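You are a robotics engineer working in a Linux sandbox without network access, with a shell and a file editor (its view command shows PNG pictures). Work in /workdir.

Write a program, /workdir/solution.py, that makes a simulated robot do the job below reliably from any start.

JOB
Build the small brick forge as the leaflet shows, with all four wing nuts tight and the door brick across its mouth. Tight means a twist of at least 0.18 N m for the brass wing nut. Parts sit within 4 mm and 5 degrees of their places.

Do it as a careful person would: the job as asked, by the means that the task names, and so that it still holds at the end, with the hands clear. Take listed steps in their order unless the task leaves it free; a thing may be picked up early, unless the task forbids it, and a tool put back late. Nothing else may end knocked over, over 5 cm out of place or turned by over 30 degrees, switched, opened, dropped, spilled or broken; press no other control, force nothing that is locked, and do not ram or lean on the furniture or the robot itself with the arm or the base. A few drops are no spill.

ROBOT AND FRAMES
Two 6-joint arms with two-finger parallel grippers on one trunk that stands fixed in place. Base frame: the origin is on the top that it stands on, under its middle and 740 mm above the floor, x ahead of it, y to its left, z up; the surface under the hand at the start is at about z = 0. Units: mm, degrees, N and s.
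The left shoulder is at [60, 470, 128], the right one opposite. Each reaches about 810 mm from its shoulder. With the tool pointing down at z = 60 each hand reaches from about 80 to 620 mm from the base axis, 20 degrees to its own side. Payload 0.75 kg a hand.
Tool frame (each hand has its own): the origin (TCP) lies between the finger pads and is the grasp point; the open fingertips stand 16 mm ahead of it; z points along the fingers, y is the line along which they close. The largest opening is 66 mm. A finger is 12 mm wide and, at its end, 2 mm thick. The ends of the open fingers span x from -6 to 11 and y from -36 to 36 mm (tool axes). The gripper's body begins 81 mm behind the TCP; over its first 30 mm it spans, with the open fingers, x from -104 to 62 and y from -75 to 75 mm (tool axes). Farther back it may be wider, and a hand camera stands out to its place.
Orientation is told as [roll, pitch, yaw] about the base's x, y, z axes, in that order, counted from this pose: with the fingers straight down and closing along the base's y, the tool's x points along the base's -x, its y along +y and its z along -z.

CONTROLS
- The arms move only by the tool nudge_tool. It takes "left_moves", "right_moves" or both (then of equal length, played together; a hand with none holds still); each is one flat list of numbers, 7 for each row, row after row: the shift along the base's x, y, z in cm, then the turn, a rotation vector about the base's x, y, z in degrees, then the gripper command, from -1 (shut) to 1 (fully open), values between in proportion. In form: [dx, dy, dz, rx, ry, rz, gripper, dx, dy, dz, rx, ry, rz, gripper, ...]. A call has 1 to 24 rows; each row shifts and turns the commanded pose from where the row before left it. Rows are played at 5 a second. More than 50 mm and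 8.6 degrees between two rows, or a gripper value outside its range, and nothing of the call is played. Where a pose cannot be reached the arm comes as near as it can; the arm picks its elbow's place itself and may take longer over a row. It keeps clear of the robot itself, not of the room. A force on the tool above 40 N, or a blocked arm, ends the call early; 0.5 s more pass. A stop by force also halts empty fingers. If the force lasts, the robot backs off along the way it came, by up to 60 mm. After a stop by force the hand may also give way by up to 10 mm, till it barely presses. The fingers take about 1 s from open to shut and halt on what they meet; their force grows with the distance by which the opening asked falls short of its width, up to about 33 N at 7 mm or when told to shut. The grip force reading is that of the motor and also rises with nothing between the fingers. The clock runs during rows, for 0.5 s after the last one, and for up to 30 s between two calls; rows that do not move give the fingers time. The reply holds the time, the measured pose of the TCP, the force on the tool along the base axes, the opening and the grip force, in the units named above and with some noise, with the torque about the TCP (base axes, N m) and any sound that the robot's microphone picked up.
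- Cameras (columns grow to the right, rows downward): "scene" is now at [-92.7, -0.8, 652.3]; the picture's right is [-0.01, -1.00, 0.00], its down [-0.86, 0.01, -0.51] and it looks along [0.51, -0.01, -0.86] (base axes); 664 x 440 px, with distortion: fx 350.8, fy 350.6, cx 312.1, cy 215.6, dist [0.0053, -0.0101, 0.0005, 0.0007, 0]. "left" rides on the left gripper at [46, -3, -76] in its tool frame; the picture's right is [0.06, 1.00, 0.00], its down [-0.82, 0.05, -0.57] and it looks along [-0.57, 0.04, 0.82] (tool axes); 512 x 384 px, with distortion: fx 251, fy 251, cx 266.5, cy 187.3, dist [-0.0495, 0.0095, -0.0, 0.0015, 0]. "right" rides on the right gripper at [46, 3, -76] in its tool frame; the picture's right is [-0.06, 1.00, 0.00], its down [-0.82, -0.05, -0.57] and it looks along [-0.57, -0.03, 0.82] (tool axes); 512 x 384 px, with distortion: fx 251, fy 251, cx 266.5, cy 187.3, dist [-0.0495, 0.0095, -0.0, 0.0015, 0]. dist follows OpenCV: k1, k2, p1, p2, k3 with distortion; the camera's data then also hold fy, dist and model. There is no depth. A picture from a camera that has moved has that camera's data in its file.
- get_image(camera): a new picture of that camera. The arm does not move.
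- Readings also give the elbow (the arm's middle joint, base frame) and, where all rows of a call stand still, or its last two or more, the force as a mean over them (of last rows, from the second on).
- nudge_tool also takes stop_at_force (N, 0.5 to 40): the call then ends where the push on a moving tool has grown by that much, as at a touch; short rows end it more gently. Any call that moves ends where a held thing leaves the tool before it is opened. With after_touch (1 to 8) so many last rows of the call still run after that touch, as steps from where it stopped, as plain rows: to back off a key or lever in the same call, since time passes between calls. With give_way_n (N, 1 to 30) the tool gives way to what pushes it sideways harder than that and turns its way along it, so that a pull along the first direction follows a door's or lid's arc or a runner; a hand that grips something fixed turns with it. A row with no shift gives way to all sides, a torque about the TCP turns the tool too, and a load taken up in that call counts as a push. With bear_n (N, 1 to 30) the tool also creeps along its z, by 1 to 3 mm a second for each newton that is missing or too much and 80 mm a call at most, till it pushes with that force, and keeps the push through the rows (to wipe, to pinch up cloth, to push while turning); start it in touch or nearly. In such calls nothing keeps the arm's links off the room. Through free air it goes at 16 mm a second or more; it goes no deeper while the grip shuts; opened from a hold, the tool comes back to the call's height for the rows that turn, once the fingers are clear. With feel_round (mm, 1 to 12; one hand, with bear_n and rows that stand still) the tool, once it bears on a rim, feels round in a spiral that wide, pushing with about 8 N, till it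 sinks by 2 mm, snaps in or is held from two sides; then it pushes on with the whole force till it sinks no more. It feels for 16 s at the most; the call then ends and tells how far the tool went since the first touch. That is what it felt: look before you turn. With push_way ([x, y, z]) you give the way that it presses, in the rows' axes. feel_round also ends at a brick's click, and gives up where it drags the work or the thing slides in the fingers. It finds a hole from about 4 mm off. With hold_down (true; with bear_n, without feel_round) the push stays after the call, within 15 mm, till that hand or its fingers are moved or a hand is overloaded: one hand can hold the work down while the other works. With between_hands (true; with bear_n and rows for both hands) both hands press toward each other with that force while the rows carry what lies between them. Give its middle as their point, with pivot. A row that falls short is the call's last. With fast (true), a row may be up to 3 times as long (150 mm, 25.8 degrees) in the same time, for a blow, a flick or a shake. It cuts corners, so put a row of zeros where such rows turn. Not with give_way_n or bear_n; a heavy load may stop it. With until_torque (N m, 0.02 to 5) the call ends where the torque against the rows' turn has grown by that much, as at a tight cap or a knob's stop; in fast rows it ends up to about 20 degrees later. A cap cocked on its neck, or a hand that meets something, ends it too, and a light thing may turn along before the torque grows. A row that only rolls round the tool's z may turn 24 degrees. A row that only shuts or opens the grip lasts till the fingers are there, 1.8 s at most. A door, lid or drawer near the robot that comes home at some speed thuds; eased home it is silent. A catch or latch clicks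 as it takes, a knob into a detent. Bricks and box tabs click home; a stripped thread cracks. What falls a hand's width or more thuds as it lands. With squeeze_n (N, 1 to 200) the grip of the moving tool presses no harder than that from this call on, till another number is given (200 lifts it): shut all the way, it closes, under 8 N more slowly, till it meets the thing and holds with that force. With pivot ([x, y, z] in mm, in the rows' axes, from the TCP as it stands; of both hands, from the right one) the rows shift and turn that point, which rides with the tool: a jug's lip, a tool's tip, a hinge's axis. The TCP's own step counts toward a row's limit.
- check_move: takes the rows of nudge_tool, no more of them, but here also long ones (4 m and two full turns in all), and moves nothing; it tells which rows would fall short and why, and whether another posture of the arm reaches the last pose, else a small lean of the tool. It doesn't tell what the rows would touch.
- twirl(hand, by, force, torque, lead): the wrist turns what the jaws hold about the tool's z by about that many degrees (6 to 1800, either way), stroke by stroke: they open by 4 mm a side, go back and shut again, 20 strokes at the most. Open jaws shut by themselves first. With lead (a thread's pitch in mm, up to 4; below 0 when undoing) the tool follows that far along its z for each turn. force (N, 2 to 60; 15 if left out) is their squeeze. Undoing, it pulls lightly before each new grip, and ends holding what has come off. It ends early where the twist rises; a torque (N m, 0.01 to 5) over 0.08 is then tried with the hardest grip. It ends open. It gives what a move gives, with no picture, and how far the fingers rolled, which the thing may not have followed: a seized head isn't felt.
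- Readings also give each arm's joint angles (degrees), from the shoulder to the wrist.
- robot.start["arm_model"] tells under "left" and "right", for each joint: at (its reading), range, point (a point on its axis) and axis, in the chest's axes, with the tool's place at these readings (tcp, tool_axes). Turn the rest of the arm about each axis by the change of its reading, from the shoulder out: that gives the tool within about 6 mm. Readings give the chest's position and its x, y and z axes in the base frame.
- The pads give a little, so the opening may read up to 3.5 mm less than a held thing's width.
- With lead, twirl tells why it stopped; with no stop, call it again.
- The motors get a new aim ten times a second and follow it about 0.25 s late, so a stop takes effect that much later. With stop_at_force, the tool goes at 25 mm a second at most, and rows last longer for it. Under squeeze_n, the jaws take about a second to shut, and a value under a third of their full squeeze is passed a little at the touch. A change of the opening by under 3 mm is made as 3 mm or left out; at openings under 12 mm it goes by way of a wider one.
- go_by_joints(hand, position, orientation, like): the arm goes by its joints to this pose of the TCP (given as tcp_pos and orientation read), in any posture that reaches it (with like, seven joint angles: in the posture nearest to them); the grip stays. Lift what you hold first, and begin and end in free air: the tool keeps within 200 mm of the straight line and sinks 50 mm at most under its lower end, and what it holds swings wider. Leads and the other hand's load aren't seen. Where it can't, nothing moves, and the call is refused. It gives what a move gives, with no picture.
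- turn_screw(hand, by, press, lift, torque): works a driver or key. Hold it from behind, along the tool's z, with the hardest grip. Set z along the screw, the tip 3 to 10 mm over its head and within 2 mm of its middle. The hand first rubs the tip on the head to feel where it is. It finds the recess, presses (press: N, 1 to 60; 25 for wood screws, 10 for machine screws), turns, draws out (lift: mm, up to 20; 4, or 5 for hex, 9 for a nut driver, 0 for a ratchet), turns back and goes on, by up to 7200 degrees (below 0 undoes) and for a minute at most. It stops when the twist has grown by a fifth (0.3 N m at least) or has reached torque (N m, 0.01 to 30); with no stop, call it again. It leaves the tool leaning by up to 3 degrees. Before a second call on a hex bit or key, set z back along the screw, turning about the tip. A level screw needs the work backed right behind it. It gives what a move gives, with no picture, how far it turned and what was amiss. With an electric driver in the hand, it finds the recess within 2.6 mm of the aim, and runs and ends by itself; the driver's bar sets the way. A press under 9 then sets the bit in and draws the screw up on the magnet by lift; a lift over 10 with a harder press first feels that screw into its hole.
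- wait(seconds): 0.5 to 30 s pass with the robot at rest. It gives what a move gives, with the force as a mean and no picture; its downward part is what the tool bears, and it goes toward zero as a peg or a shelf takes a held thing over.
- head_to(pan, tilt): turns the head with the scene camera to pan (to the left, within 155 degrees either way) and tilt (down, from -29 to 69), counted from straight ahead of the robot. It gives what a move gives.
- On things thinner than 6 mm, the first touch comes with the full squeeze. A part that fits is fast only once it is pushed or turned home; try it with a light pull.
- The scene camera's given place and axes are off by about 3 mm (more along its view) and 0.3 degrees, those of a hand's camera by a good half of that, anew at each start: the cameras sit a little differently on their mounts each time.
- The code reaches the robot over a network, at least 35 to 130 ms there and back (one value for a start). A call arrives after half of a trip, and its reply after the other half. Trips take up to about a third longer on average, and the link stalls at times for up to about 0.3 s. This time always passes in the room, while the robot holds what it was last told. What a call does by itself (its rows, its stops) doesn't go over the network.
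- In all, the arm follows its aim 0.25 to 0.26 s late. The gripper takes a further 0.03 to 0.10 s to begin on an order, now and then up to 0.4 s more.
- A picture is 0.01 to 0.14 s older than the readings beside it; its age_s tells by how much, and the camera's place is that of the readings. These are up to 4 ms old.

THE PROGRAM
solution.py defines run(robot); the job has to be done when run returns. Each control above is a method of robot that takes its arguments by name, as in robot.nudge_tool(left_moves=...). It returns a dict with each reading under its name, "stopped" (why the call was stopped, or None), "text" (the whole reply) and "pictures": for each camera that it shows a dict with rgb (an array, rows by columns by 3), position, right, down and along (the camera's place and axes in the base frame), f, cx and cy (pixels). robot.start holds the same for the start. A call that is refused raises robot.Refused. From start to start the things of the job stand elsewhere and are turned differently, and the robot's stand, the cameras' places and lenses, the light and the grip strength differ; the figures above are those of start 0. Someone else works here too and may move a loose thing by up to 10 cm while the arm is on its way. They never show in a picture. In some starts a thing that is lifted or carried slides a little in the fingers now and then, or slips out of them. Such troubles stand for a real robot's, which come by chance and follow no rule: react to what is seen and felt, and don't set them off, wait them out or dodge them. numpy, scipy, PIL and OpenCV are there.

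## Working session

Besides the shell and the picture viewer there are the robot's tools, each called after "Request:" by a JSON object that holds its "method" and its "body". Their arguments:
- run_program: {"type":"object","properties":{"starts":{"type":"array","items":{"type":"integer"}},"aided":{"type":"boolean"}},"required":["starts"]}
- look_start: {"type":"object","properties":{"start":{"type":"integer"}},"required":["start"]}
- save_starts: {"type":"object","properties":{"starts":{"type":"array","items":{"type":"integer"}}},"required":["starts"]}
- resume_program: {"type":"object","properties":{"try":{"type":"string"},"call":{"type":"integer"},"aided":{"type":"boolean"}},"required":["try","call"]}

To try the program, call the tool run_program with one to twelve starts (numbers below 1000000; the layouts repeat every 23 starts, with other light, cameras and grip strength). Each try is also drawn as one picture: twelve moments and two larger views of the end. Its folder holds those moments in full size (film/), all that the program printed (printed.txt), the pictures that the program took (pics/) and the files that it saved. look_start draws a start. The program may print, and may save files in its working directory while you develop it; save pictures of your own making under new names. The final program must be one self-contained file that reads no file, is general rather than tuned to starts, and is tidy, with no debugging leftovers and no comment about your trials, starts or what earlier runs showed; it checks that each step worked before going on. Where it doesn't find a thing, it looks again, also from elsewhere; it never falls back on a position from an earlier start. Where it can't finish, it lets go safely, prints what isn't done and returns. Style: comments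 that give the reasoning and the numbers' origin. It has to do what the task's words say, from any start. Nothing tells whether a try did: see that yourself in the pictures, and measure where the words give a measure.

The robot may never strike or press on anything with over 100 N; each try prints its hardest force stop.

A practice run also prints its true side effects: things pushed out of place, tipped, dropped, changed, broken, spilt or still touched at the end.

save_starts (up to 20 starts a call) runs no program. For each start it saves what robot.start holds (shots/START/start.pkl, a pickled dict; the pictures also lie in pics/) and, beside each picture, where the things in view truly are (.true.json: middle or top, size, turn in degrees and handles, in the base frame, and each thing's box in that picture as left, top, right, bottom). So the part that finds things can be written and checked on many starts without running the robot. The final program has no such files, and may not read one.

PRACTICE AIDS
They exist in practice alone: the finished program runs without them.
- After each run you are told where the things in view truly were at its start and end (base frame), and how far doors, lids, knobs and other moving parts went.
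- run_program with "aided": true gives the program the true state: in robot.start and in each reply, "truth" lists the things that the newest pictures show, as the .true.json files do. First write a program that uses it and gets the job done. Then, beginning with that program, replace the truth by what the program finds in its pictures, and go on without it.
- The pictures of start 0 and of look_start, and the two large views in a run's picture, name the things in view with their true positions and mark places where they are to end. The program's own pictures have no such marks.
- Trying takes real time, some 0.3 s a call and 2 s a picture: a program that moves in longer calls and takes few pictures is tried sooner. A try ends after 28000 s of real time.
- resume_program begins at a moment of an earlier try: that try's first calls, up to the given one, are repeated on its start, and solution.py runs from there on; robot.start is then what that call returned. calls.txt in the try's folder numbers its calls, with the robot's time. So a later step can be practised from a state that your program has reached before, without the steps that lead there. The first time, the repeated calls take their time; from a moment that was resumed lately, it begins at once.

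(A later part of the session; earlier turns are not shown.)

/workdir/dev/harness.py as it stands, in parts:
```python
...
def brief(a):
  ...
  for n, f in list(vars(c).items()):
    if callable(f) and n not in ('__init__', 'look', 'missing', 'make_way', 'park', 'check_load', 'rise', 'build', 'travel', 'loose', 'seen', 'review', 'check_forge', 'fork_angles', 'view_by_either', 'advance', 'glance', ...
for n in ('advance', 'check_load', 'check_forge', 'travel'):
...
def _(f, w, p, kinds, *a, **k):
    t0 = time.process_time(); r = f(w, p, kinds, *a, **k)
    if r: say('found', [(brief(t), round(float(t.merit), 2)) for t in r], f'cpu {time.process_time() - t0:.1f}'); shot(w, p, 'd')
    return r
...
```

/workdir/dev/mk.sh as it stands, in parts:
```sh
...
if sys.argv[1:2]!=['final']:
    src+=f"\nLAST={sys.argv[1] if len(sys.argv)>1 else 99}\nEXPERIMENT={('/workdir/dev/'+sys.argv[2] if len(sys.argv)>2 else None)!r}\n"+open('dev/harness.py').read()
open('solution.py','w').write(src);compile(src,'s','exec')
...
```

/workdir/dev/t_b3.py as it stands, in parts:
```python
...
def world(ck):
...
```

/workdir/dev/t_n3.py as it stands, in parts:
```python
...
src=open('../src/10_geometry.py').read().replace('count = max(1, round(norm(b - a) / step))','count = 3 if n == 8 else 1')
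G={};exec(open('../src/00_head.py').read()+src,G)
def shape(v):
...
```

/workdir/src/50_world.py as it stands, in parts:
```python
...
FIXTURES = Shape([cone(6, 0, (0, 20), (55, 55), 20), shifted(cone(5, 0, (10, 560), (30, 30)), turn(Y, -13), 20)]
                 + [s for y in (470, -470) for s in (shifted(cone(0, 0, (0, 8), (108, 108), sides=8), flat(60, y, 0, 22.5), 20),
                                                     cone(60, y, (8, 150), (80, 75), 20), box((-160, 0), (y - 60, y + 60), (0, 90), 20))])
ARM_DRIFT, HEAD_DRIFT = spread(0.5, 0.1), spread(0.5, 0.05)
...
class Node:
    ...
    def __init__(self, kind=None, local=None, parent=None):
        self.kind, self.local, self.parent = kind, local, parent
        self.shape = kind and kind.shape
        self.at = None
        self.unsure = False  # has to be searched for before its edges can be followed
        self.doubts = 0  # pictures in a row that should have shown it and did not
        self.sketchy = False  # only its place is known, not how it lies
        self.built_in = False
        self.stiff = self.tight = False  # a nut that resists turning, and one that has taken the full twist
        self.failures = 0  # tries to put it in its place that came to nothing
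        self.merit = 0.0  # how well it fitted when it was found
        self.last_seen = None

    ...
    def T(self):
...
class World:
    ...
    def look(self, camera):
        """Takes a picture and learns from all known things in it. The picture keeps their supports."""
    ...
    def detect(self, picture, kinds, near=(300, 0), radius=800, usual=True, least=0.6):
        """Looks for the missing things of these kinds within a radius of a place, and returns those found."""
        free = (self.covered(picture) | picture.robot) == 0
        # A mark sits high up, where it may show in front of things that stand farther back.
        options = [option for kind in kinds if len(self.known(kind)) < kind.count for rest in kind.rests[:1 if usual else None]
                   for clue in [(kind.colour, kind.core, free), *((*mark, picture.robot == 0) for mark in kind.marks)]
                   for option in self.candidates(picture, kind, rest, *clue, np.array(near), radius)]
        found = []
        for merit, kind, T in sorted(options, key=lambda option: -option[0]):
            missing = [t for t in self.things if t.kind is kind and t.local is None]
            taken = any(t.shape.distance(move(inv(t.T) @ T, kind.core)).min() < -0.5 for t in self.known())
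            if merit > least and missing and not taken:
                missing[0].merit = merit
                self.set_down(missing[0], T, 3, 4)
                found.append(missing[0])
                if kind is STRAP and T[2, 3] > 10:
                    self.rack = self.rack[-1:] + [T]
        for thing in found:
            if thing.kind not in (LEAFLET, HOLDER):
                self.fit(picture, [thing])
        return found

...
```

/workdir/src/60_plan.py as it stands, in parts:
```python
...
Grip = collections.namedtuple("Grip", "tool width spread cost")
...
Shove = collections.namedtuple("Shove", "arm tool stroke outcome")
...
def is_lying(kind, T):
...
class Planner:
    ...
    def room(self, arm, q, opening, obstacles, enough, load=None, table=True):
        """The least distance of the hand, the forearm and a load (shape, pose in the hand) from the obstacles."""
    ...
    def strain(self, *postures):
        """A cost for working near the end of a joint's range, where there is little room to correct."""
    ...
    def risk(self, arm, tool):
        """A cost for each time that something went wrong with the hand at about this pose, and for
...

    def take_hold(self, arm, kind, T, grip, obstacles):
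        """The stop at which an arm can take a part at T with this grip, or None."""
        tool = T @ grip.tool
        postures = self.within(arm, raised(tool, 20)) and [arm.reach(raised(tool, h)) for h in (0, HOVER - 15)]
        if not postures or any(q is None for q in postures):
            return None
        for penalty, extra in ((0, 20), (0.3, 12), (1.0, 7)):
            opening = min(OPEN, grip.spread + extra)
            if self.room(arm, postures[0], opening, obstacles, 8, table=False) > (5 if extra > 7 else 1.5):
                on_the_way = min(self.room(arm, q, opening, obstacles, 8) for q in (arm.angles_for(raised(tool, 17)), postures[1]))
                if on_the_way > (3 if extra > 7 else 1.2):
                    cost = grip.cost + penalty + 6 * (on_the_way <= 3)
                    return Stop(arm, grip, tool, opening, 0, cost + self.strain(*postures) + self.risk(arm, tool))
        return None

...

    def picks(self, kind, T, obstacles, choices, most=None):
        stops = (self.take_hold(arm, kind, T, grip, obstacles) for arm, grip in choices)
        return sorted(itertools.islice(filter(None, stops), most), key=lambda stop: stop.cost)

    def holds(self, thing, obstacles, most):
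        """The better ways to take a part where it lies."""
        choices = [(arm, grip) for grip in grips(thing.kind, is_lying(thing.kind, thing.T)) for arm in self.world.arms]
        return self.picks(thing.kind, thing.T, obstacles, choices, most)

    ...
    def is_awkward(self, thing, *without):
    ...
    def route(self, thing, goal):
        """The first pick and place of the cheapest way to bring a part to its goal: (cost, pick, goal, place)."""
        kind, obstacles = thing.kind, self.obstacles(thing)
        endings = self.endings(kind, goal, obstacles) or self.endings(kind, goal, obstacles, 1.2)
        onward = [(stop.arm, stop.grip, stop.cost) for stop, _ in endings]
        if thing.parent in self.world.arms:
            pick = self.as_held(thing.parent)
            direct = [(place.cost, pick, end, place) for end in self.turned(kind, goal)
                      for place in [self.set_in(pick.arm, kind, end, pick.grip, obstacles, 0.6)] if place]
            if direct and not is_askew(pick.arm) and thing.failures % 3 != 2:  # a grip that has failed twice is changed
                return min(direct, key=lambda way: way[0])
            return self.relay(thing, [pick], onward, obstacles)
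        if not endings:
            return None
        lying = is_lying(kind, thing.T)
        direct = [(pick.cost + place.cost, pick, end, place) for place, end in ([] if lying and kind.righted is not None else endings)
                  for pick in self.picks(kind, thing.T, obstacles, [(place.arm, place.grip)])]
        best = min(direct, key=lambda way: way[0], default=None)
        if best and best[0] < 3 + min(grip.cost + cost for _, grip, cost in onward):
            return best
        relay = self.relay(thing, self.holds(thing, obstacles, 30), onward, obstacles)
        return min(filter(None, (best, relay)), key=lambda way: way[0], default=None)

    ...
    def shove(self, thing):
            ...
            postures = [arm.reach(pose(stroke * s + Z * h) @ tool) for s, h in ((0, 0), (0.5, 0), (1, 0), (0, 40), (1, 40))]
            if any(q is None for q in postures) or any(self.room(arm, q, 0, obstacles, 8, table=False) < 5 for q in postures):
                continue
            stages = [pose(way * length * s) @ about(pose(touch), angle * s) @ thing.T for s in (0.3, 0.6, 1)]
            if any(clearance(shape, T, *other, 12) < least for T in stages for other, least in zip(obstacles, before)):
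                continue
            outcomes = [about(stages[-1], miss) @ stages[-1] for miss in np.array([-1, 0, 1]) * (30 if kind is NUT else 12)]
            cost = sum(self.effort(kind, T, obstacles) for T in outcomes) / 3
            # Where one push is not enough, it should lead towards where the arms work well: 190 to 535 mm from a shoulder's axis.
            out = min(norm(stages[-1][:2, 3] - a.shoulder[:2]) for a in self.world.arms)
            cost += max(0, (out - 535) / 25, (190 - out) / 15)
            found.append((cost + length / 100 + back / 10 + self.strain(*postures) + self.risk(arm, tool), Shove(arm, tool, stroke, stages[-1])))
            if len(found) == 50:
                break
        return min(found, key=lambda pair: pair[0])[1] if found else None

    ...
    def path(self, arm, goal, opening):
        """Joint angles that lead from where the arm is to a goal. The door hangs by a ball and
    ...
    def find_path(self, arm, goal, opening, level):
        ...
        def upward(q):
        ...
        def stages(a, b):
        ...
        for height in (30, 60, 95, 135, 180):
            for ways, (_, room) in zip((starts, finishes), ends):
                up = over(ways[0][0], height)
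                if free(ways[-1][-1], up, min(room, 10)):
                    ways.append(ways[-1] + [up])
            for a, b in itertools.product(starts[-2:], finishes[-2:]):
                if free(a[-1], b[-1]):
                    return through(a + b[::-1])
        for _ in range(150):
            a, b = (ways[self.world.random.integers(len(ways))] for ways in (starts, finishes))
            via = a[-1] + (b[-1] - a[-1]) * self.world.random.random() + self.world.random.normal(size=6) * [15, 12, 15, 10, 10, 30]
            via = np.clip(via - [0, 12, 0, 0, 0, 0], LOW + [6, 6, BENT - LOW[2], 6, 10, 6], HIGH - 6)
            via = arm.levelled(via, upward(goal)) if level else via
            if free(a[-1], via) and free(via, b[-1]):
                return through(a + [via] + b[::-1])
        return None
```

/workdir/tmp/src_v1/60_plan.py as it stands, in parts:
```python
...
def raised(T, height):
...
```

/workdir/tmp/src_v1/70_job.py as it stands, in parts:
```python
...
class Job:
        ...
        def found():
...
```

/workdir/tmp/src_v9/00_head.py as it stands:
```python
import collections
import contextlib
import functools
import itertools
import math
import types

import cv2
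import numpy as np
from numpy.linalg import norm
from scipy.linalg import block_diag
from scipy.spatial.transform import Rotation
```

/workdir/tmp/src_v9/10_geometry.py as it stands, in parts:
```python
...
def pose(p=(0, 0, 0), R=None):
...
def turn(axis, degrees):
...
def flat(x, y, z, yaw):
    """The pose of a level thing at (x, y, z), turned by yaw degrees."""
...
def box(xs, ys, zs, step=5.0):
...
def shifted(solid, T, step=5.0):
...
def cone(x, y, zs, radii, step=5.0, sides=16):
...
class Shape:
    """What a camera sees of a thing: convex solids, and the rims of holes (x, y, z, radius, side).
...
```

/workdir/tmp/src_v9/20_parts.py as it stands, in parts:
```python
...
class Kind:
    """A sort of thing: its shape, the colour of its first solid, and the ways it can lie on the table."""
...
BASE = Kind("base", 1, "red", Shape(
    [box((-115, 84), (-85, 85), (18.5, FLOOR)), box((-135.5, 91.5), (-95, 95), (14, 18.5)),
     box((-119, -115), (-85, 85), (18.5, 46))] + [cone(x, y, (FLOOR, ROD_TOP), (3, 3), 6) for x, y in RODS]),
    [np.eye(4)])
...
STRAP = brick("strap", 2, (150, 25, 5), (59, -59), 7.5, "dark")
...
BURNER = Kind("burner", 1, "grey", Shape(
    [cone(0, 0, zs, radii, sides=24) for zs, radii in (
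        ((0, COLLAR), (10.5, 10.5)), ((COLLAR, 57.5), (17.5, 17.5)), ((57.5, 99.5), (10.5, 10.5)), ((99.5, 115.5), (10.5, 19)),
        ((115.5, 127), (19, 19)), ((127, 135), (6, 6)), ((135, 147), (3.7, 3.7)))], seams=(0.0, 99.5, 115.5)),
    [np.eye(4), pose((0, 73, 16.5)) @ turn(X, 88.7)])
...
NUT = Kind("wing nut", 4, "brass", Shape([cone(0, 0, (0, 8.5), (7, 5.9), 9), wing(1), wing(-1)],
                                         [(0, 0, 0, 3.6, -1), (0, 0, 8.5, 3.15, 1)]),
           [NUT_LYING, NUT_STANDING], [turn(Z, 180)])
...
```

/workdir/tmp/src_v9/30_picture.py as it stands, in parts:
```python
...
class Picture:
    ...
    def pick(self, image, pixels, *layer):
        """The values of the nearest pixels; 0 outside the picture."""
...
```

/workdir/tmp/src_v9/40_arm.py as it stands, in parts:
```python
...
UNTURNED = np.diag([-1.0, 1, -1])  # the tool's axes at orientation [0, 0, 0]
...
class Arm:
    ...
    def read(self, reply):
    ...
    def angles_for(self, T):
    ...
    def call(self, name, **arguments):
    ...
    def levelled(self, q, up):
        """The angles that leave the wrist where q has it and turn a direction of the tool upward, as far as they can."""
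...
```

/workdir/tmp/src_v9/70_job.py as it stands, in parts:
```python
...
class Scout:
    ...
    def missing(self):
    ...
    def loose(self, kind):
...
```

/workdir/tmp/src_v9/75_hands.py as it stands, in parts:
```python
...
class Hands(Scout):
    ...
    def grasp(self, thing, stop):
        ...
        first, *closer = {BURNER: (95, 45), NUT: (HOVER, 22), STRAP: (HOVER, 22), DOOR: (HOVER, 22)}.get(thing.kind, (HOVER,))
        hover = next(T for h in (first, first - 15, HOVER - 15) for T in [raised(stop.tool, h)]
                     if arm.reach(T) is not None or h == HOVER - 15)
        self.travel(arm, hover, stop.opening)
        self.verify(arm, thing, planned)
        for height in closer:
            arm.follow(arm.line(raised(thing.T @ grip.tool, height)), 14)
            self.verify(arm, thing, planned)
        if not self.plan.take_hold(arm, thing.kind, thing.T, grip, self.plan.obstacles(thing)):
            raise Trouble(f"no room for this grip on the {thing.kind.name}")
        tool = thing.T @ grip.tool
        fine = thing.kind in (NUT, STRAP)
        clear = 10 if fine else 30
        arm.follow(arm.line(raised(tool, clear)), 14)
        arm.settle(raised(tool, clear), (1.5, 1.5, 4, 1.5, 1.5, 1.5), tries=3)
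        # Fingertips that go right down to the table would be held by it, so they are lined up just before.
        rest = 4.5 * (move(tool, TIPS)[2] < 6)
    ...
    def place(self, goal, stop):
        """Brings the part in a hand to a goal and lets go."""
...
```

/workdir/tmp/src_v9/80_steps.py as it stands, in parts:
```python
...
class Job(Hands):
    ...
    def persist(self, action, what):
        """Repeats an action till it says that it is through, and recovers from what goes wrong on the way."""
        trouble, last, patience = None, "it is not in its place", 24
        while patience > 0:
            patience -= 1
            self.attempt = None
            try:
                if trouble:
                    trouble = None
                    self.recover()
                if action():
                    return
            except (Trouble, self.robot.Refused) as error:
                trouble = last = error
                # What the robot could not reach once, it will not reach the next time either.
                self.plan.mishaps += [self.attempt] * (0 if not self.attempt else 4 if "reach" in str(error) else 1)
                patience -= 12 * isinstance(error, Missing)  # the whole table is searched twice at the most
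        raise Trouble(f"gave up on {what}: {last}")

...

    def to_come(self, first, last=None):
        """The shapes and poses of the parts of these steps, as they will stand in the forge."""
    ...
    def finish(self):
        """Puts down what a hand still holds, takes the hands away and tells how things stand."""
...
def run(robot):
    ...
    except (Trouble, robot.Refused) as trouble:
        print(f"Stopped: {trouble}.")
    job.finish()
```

```bash
cd /workdir; python3 - <<'P'
import sys,re;sys.path.insert(0,'dev');from ed import sub
sub('50_world.py','''        self.merit = 0.0  # how well it fitted when it was found
''','')
sub('50_world.py','''                missing[0].merit = merit
''','')
for f in ('60_plan.py','75_hands.py'):
    s=open('src/'+f).read()
    s=s.replace('def take_hold(self, arm, kind, T,','def take_hold(self, arm, T,').replace('take_hold(arm, kind, ','take_hold(arm, ').replace('take_hold(arm, thing.kind, ','take_hold(arm, ')
    s=s.replace('def picks(self, kind, T,','def picks(self, T,').replace('self.picks(thing.kind, ','self.picks(').replace('self.picks(kind, ','self.picks(')
    open('src/'+f,'w').write(s)
sub('80_steps.py','"it is not in its place", 24','"it is not in its place", 40')
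sub('80_steps.py','patience -= 12 * isinstance','patience -= 20 * isinstance')
sub('80_steps.py','''        print(f"Stopped: {trouble}.")
    job.finish()''','''        print(f"Stopped: {trouble}.")
    finally:
        job.finish()''')
s=open('src/00_head.py').read()
open('src/00_head.py','w').write('''"""Builds the brick forge in the leaflet's order: walls, back, roof, straps, wing nuts, burner brick, burner, door.

The cameras give no depth and the arms' readings are some mm and degrees off. So every part has a model whose
edges are fitted to the pictures (World), which places the parts and calibrates the arms in one go. Grips and
paths are planned on those models (Planner), and each pick, placing and turn of a nut is looked at or felt
before the next (Scout, Hands, Job). A step that goes wrong raises Trouble, and is planned anew from a fresh look.
"""

'''+s)
h=open('dev/harness.py').read().replace("(brief(t), round(float(t.merit), 2))","brief(t)");open('dev/harness.py','w').write(h)
P
grep -n "take_hold\|\.picks(\|def picks" src/*.py | cut -c1-170; dev/mk.sh final; awk 'length>130{print FILENAME":"FNR": "$0}' src/*.py
```

```text
src/60_plan.py:140:    def take_hold(self, arm, T, grip, obstacles):
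src/60_plan.py:193:    def picks(self, T, obstacles, choices, most=None):
src/60_plan.py:194:        stops = (self.take_hold(arm, T, grip, obstacles) for arm, grip in choices)
src/60_plan.py:200:        return self.picks(thing.T, obstacles, choices, most)
src/60_plan.py:206:            stop = grip.cost < best and self.take_hold(arm, T, grip, obstacles)
src/60_plan.py:250:                  for pick in self.picks(thing.T, obstacles, [(place.arm, place.grip)])]
src/60_plan.py:380:                                  for stop in [self.take_hold(arm, there, grip, obstacles)] if stop), None)
src/75_hands.py:50:        if not self.plan.take_hold(arm, thing.T, grip, self.plan.obstacles(thing)):
src/20_parts.py:72: LEAFLET = Kind("leaflet", 1, "grey", Shape([shifted(box((0, 3), (-210, 210), (0, 300)), pose((0, 0, 6)) @ turn(Y, 30), 15)]), [np.eye(4)])
src/40_arm.py:73:     blade = [(6.7, -0.7, 16.8), (-4.5, -0.7, 16), (6.7, 2.5, 16.8), (12.5, 4, -31), (13.5, 27, -33), (-30, 5, -54), (-30, 40, -60)]
src/40_arm.py:296:             stopped = self.call("go_by_joints", hand=self.side, position=T[:3, 3].tolist(), like=np.insert(aim * mirror, 2, 0).tolist(),
src/40_arm.py:297:                                 orientation=Rotation.from_matrix(T[:3, :3] @ UNTURNED).as_euler("xyz", degrees=True).tolist())["stopped"]
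src/50_world.py:9:                                                      cone(60, y, (8, 150), (80, 75), 20), box((-160, 0), (y - 60, y + 60), (0, 90), 20))])
src/50_world.py:358:         rows = np.sort(self.random.permutation(len(kind.shape.points))[:450 if kind is BURNER else 110])  # few of a round body's show
src/50_world.py:365:             poses = poses[(apart > 0.5 * kind.shape.radius) & ((kind is BASE) | (kind is NUT) | (norm(poses[:, :3, 3] - T[:3, 3], axis=1) > 20))]
src/60_plan.py:54:         for heading, skew_by, lean in itertools.product((90, -90), (0, 12, -12), (0, 12, -12, 25, -25, 38, -38, 44, -44, 54, -54)):
src/60_plan.py:67:         found = [Grip(grip_at((0, 0, 67), heading, lean, 9), 18.8, 18.8, abs(lean) / 25 + (lean > 0) * 0.5 + (heading % 180 != 90) * 0.3)
src/60_plan.py:84:             found.append(Grip(T, width, width, abs(lean) / (8 if kind is STRAP else 20) + (lean > 0) * 0.3 + (sunk[0] - tips) / 4))
src/60_plan.py:103:         found += [(t.shape, t.last_seen) for t in self.world.things if t.kind is BURNER and t.local is None and t.last_seen is not None]
src/60_plan.py:149:                 on_the_way = min(self.room(arm, q, opening, obstacles, 8) for q in (arm.angles_for(raised(tool, 17)), postures[1]))
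src/60_plan.py:249:         direct = [(pick.cost + place.cost, pick, end, place) for place, end in ([] if lying and kind.righted is not None else endings)
src/60_plan.py:317:             line = middle + across * random.uniform(-0.8, 0.8) * ((skin - middle) @ across).max() - np.outer(np.arange(shape.radius, 0, -1), way)
src/60_plan.py:347:             found.append((cost + length / 100 + back / 10 + self.strain(*postures) + self.risk(arm, tool), Shove(arm, tool, stroke, stages[-1])))
src/60_plan.py:413:             return np.array([arm.levelled(q, up) for q, up in zip(np.linspace(a, b, count), np.linspace(upward(a), upward(b), count))])
src/60_plan.py:451:             via = a[-1] + (b[-1] - a[-1]) * self.world.random.random() + self.world.random.normal(size=6) * [15, 12, 15, 10, 10, 30]
src/80_steps.py:84:         for thing in held or astray or sorted(self.loose(kind), key=lambda t: (self.plan.is_awkward(t), norm(t.T[:2, 3] - goal.T[:2, 3]))):
```

```bash
cd /workdir; python3 - <<'P'
import sys,re;sys.path.insert(0,'dev');from ed import sub
sub('20_parts.py','''LEAFLET = Kind("leaflet", 1, "grey", Shape([shifted(box((0, 3), (-210, 210), (0, 300)), pose((0, 0, 6)) @ turn(Y, 30), 15)]), [np.eye(4)])''',
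'''LEAFLET = Kind("leaflet", 1, "grey", Shape(
    [shifted(box((0, 3), (-210, 210), (0, 300)), pose((0, 0, 6)) @ turn(Y, 30), 15)]), [np.eye(4)])''')
sub('40_arm.py','''(13.5, 27, -33), (-30, 5, -54), (-30, 40, -60)]''','''(13.5, 27, -33),
             (-30, 5, -54), (-30, 40, -60)]''')
sub('40_arm.py','''        try:
            stopped = self.call("go_by_joints", hand=self.side, position=T[:3, 3].tolist(), like=np.insert(aim * mirror, 2, 0).tolist(),
                                orientation=Rotation.from_matrix(T[:3, :3] @ UNTURNED).as_euler("xyz", degrees=True).tolist())["stopped"]
''','''        orientation = Rotation.from_matrix(T[:3, :3] @ UNTURNED).as_euler("xyz", degrees=True)
        try:
            stopped = self.call("go_by_joints", hand=self.side, position=T[:3, 3].tolist(), orientation=orientation.tolist(),
                                like=np.insert(aim * mirror, 2, 0).tolist())["stopped"]
''')
sub('50_world.py','''                 + [s for y in (470, -470) for s in (shifted(cone(0, 0, (0, 8), (108, 108), sides=8), flat(60, y, 0, 22.5), 20),
                                                     cone(60, y, (8, 150), (80, 75), 20), box((-160, 0), (y - 60, y + 60), (0, 90), 20))])''',
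'''                 + [solid for y in (470, -470) for solid in (
                     shifted(cone(0, 0, (0, 8), (108, 108), sides=8), flat(60, y, 0, 22.5), 20),
                     cone(60, y, (8, 150), (80, 75), 20), box((-160, 0), (y - 60, y + 60), (0, 90), 20))])''')
sub('50_world.py','''        rows = np.sort(self.random.permutation(len(kind.shape.points))[:450 if kind is BURNER else 110])  # few of a round body's show
''','''        # A sample of the edge points is enough, though of a round body's only few show at a time.
        rows = np.sort(self.random.permutation(len(kind.shape.points))[:450 if kind is BURNER else 110])
''')
sub('50_world.py','''            poses = poses[(apart > 0.5 * kind.shape.radius) & ((kind is BASE) | (kind is NUT) | (norm(poses[:, :3, 3] - T[:3, 3], axis=1) > 20))]
''','''            elsewhere = norm(poses[:, :3, 3] - T[:3, 3], axis=1) > 20
            poses = poses[(apart > 0.5 * kind.shape.radius) & (elsewhere | (kind in (BASE, NUT)))]
''')
sub('60_plan.py','''        for heading, skew_by, lean in itertools.product((90, -90), (0, 12, -12), (0, 12, -12, 25, -25, 38, -38, 44, -44, 54, -54)):
''','''        leans = (0, 12, -12, 25, -25, 38, -38, 44, -44, 54, -54)
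        for heading, skew_by, lean in itertools.product((90, -90), (0, 12, -12), leans):
''')
sub('60_plan.py','''18.8, 18.8, abs(lean) / 25 + (lean > 0) * 0.5 + (heading % 180 != 90) * 0.3)''','''18.8, 18.8,
                      abs(lean) / 25 + (lean > 0) * 0.5 + (heading % 180 != 90) * 0.3)''')
sub('60_plan.py','''            found.append(Grip(T, width, width, abs(lean) / (8 if kind is STRAP else 20) + (lean > 0) * 0.3 + (sunk[0] - tips) / 4))
''','''            cost = abs(lean) / (8 if kind is STRAP else 20) + (lean > 0) * 0.3 + (sunk[0] - tips) / 4
            found.append(Grip(T, width, width, cost))
''')
sub('60_plan.py','''for t in self.world.things if t.kind is BURNER and t.local is None''','''for t in self.world.things
                  if t.kind is BURNER and t.local is None''')
sub('60_plan.py','''                on_the_way = min(self.room(arm, q, opening, obstacles, 8) for q in (arm.angles_for(raised(tool, 17)), postures[1]))
''','''                way = arm.angles_for(raised(tool, 17)), postures[1]
                on_the_way = min(self.room(arm, q, opening, obstacles, 8) for q in way)
''')
sub('60_plan.py','''        lying = is_lying(kind, thing.T)
        direct = [(pick.cost + place.cost, pick, end, place) for place, end in ([] if lying and kind.righted is not None else endings)
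''','''        to_be_righted = is_lying(kind, thing.T) and kind.righted is not None
        direct = [(pick.cost + place.cost, pick, end, place) for place, end in ([] if to_be_righted else endings)
''')
sub('60_plan.py','''            line = middle + across * random.uniform(-0.8, 0.8) * ((skin - middle) @ across).max() - np.outer(np.arange(shape.radius, 0, -1), way)
''','''            target = middle + across * random.uniform(-0.8, 0.8) * ((skin - middle) @ across).max()
            line = target - np.outer(np.arange(shape.radius, 0, -1), way)
''')
sub('60_plan.py','''            found.append((cost + length / 100 + back / 10 + self.strain(*postures) + self.risk(arm, tool), Shove(arm, tool, stroke, stages[-1])))
''','''            cost += length / 100 + back / 10 + self.strain(*postures) + self.risk(arm, tool)
            found.append((cost, Shove(arm, tool, stroke, stages[-1])))
''')
sub('60_plan.py','''            # Where one push is not enough, it should lead towards where the arms work well: 190 to 535 mm from a shoulder's axis.
''','''            # Where one push is not enough, it should lead to where the arms work well: 190 to 535 mm from a shoulder.
''')
sub('60_plan.py','''            return np.array([arm.levelled(q, up) for q, up in zip(np.linspace(a, b, count), np.linspace(upward(a), upward(b), count))])
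''','''            ups = np.linspace(upward(a), upward(b), count)
            return np.array([arm.levelled(q, up) for q, up in zip(np.linspace(a, b, count), ups)])
''')
sub('60_plan.py','''        for _ in range(150):
            a, b = (ways[self.world.random.integers(len(ways))] for ways in (starts, finishes))
            via = a[-1] + (b[-1] - a[-1]) * self.world.random.random() + self.world.random.normal(size=6) * [15, 12, 15, 10, 10, 30]
''','''        random = self.world.random
        for _ in range(150):
            a, b = (ways[random.integers(len(ways))] for ways in (starts, finishes))
            via = a[-1] + (b[-1] - a[-1]) * random.random() + random.normal(size=6) * [15, 12, 15, 10, 10, 30]
''')
sub('80_steps.py','''        for thing in held or astray or sorted(self.loose(kind), key=lambda t: (self.plan.is_awkward(t), norm(t.T[:2, 3] - goal.T[:2, 3]))):
''','''        for thing in held or astray or self.handiest(kind, goal):
''')
sub('80_steps.py','''    def to_come(self''','''    def handiest(self, kind, goal):
        """The loose parts of a kind: first those that a hand can take, and of these the nearest."""
        return sorted(self.loose(kind), key=lambda t: (self.plan.is_awkward(t), norm(t.T[:2, 3] - goal.T[:2, 3])))

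    def to_come(self''')
h=open('dev/harness.py').read().replace("'to_come',","'to_come', 'handiest',");open('dev/harness.py','w').write(h)
P
dev/mk.sh final; awk 'length>130{print FILENAME":"FNR": "$0}' src/*.py; cat dev/t_plan.py | head -50; diff -r tmp/src_v9 src | grep -c '^[<>]'
```

```text
"""Dry run of the Job's planning on true layouts: picks and places happen at once."""
from base import *
exec(open('viz.py').read())
import time,os
class R:
    Refused=KeyError
    def __init__(s,st): s.start=st
    def get_image(s,camera): return {'pictures':s.start['pictures']}
def lean(T): return round(180-tilt_of(T))
class Dry(Job):
    def glance(s): pass
    def recover(s): raise SystemExit
    def screw_down(s,nut): s.plan.fork(nut)
    def shove(s,th,p):
        s.txt+=f' SHOVE({p.arm.side[0]}{lean(p.tool)} {th.T[:2,3].round()}/{yaw_of(th.T):.0f}->{p.outcome[:2,3].round()}/{yaw_of(p.outcome):.0f}) ';s.world.set(th,p.outcome,spread(1,1))
    def carry(s,th,way):
        cost,pick,g,pl=way;k=th.kind
        s.txt+=(f' [{k.name[:5]}]' if k is not s.kind else '')+f'{pick.arm.side[0].upper()}{lean(pick.tool)}'+(f'd{pl.drop}' if pl.drop else '')+(f'({cost:.0f})' if cost>3 else '')+('SKEW' if k is NUT and pick.grip.cost>=4 and is_lying(k,th.T) else '')
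        s.world.set(th,g.T if g.final or k is not NUT else flat(*g.T[:2,3],0,yaw_of(g.T))@(NUT_LYING if is_lying(NUT,g.T) else NUT_STANDING),spread(1,1),s.world.base if g.final else None);th.built_in=g.final
for n in map(int,sys.argv[1:]):
    job=Dry(R(start(n)));w=job.world;P=job.plan;t0=time.time();rng=np.random.default_rng(n+int(os.environ.get('S',0)))
    for t in truth(n):
        k=NAMES[t['name']];th=[x for x in w.things if x.kind is k and x.local is None]
        if th: w.set(th[0],true_pose(t),spread(1,1))
        if k is STRAP: w.rack.append(th[0].T)
    p=w.take('scene');w.detect(p,[LEAFLET,HOLDER],least=.45);w.spot_nuts(p)
    for t in w.known(NUT):
        if t.sketchy: w.set(t,flat(*t.T[:2,3],0,rng.uniform(0,360))@NUT_LYING,spread(1,1))
    for t in w.things:
        if t.local is None and t.kind not in (LEAFLET,HOLDER):
            ob=P.obstacles();w.set(t,next(s for s in (s@t.kind.rests[0] for s in P.spots()) if s[1,3]<-200 and min(clearance(t.shape,s,*o,40) for o in ob)>35),spread(1,1))
    for a in w.arms:
        s=1 if a.side=='left' else -1;a.q=a.reach(grip_at((230,s*540,260),180+25*s,0,0))
    out=[]
    for i,(kind,place) in enumerate(STEPS):
        job.txt=kind.name[:5]+':';job.kind=kind
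        try: job.step(i)
        except (SystemExit,Trouble):
            th=job.loose(kind)[0];job.txt+=f'FAIL(picks {len(P.holds(th,P.obstacles(th),30))} at {th.T[:3,3].round()} {round(yaw_of(th.T))})';w.set(th,w.base.T@place,spread(1,1),w.base);th.built_in=True
        if not os.environ.get('F') or any(x in job.txt for x in ('FAIL','[')) or job.txt.count('L')+job.txt.count('R')>3: out.append(job.txt)
    print(n,round(time.time()-t0),' '.join(out),flush=True)
102
```

```bash
cd /workdir; ls runs | tail -5; wc -l solution.py src/*.py; cat dev/mk.sh; cat dev/FAULTS
```

```text
038_start203
038_start204
038_start205
038_start206
038_start207
  2502 solution.py
    21 src/00_head.py
   213 src/10_geometry.py
    86 src/20_parts.py
   130 src/30_picture.py
   327 src/40_arm.py
   482 src/50_world.py
   465 src/60_plan.py
   204 src/70_job.py
   319 src/75_hands.py
   238 src/80_steps.py
  4987 total
#!/bin/bash
# mk.sh [LAST] [experiment]  -> development build;  mk.sh final -> clean build
cd /workdir
python3 - "$@" <<'P'
import glob,sys
src='\n\n'.join(open(f).read().rstrip('\n')+'\n' for f in sorted(glob.glob('src/*.py')))
if sys.argv[1:2]!=['final']:
    src+=f"\nLAST={sys.argv[1] if len(sys.argv)>1 else 99}\nEXPERIMENT={('/workdir/dev/'+sys.argv[2] if len(sys.argv)>2 else None)!r}\n"+open('dev/harness.py').read()
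open('solution.py','w').write(src);compile(src,'s','exec')
P
{}
```

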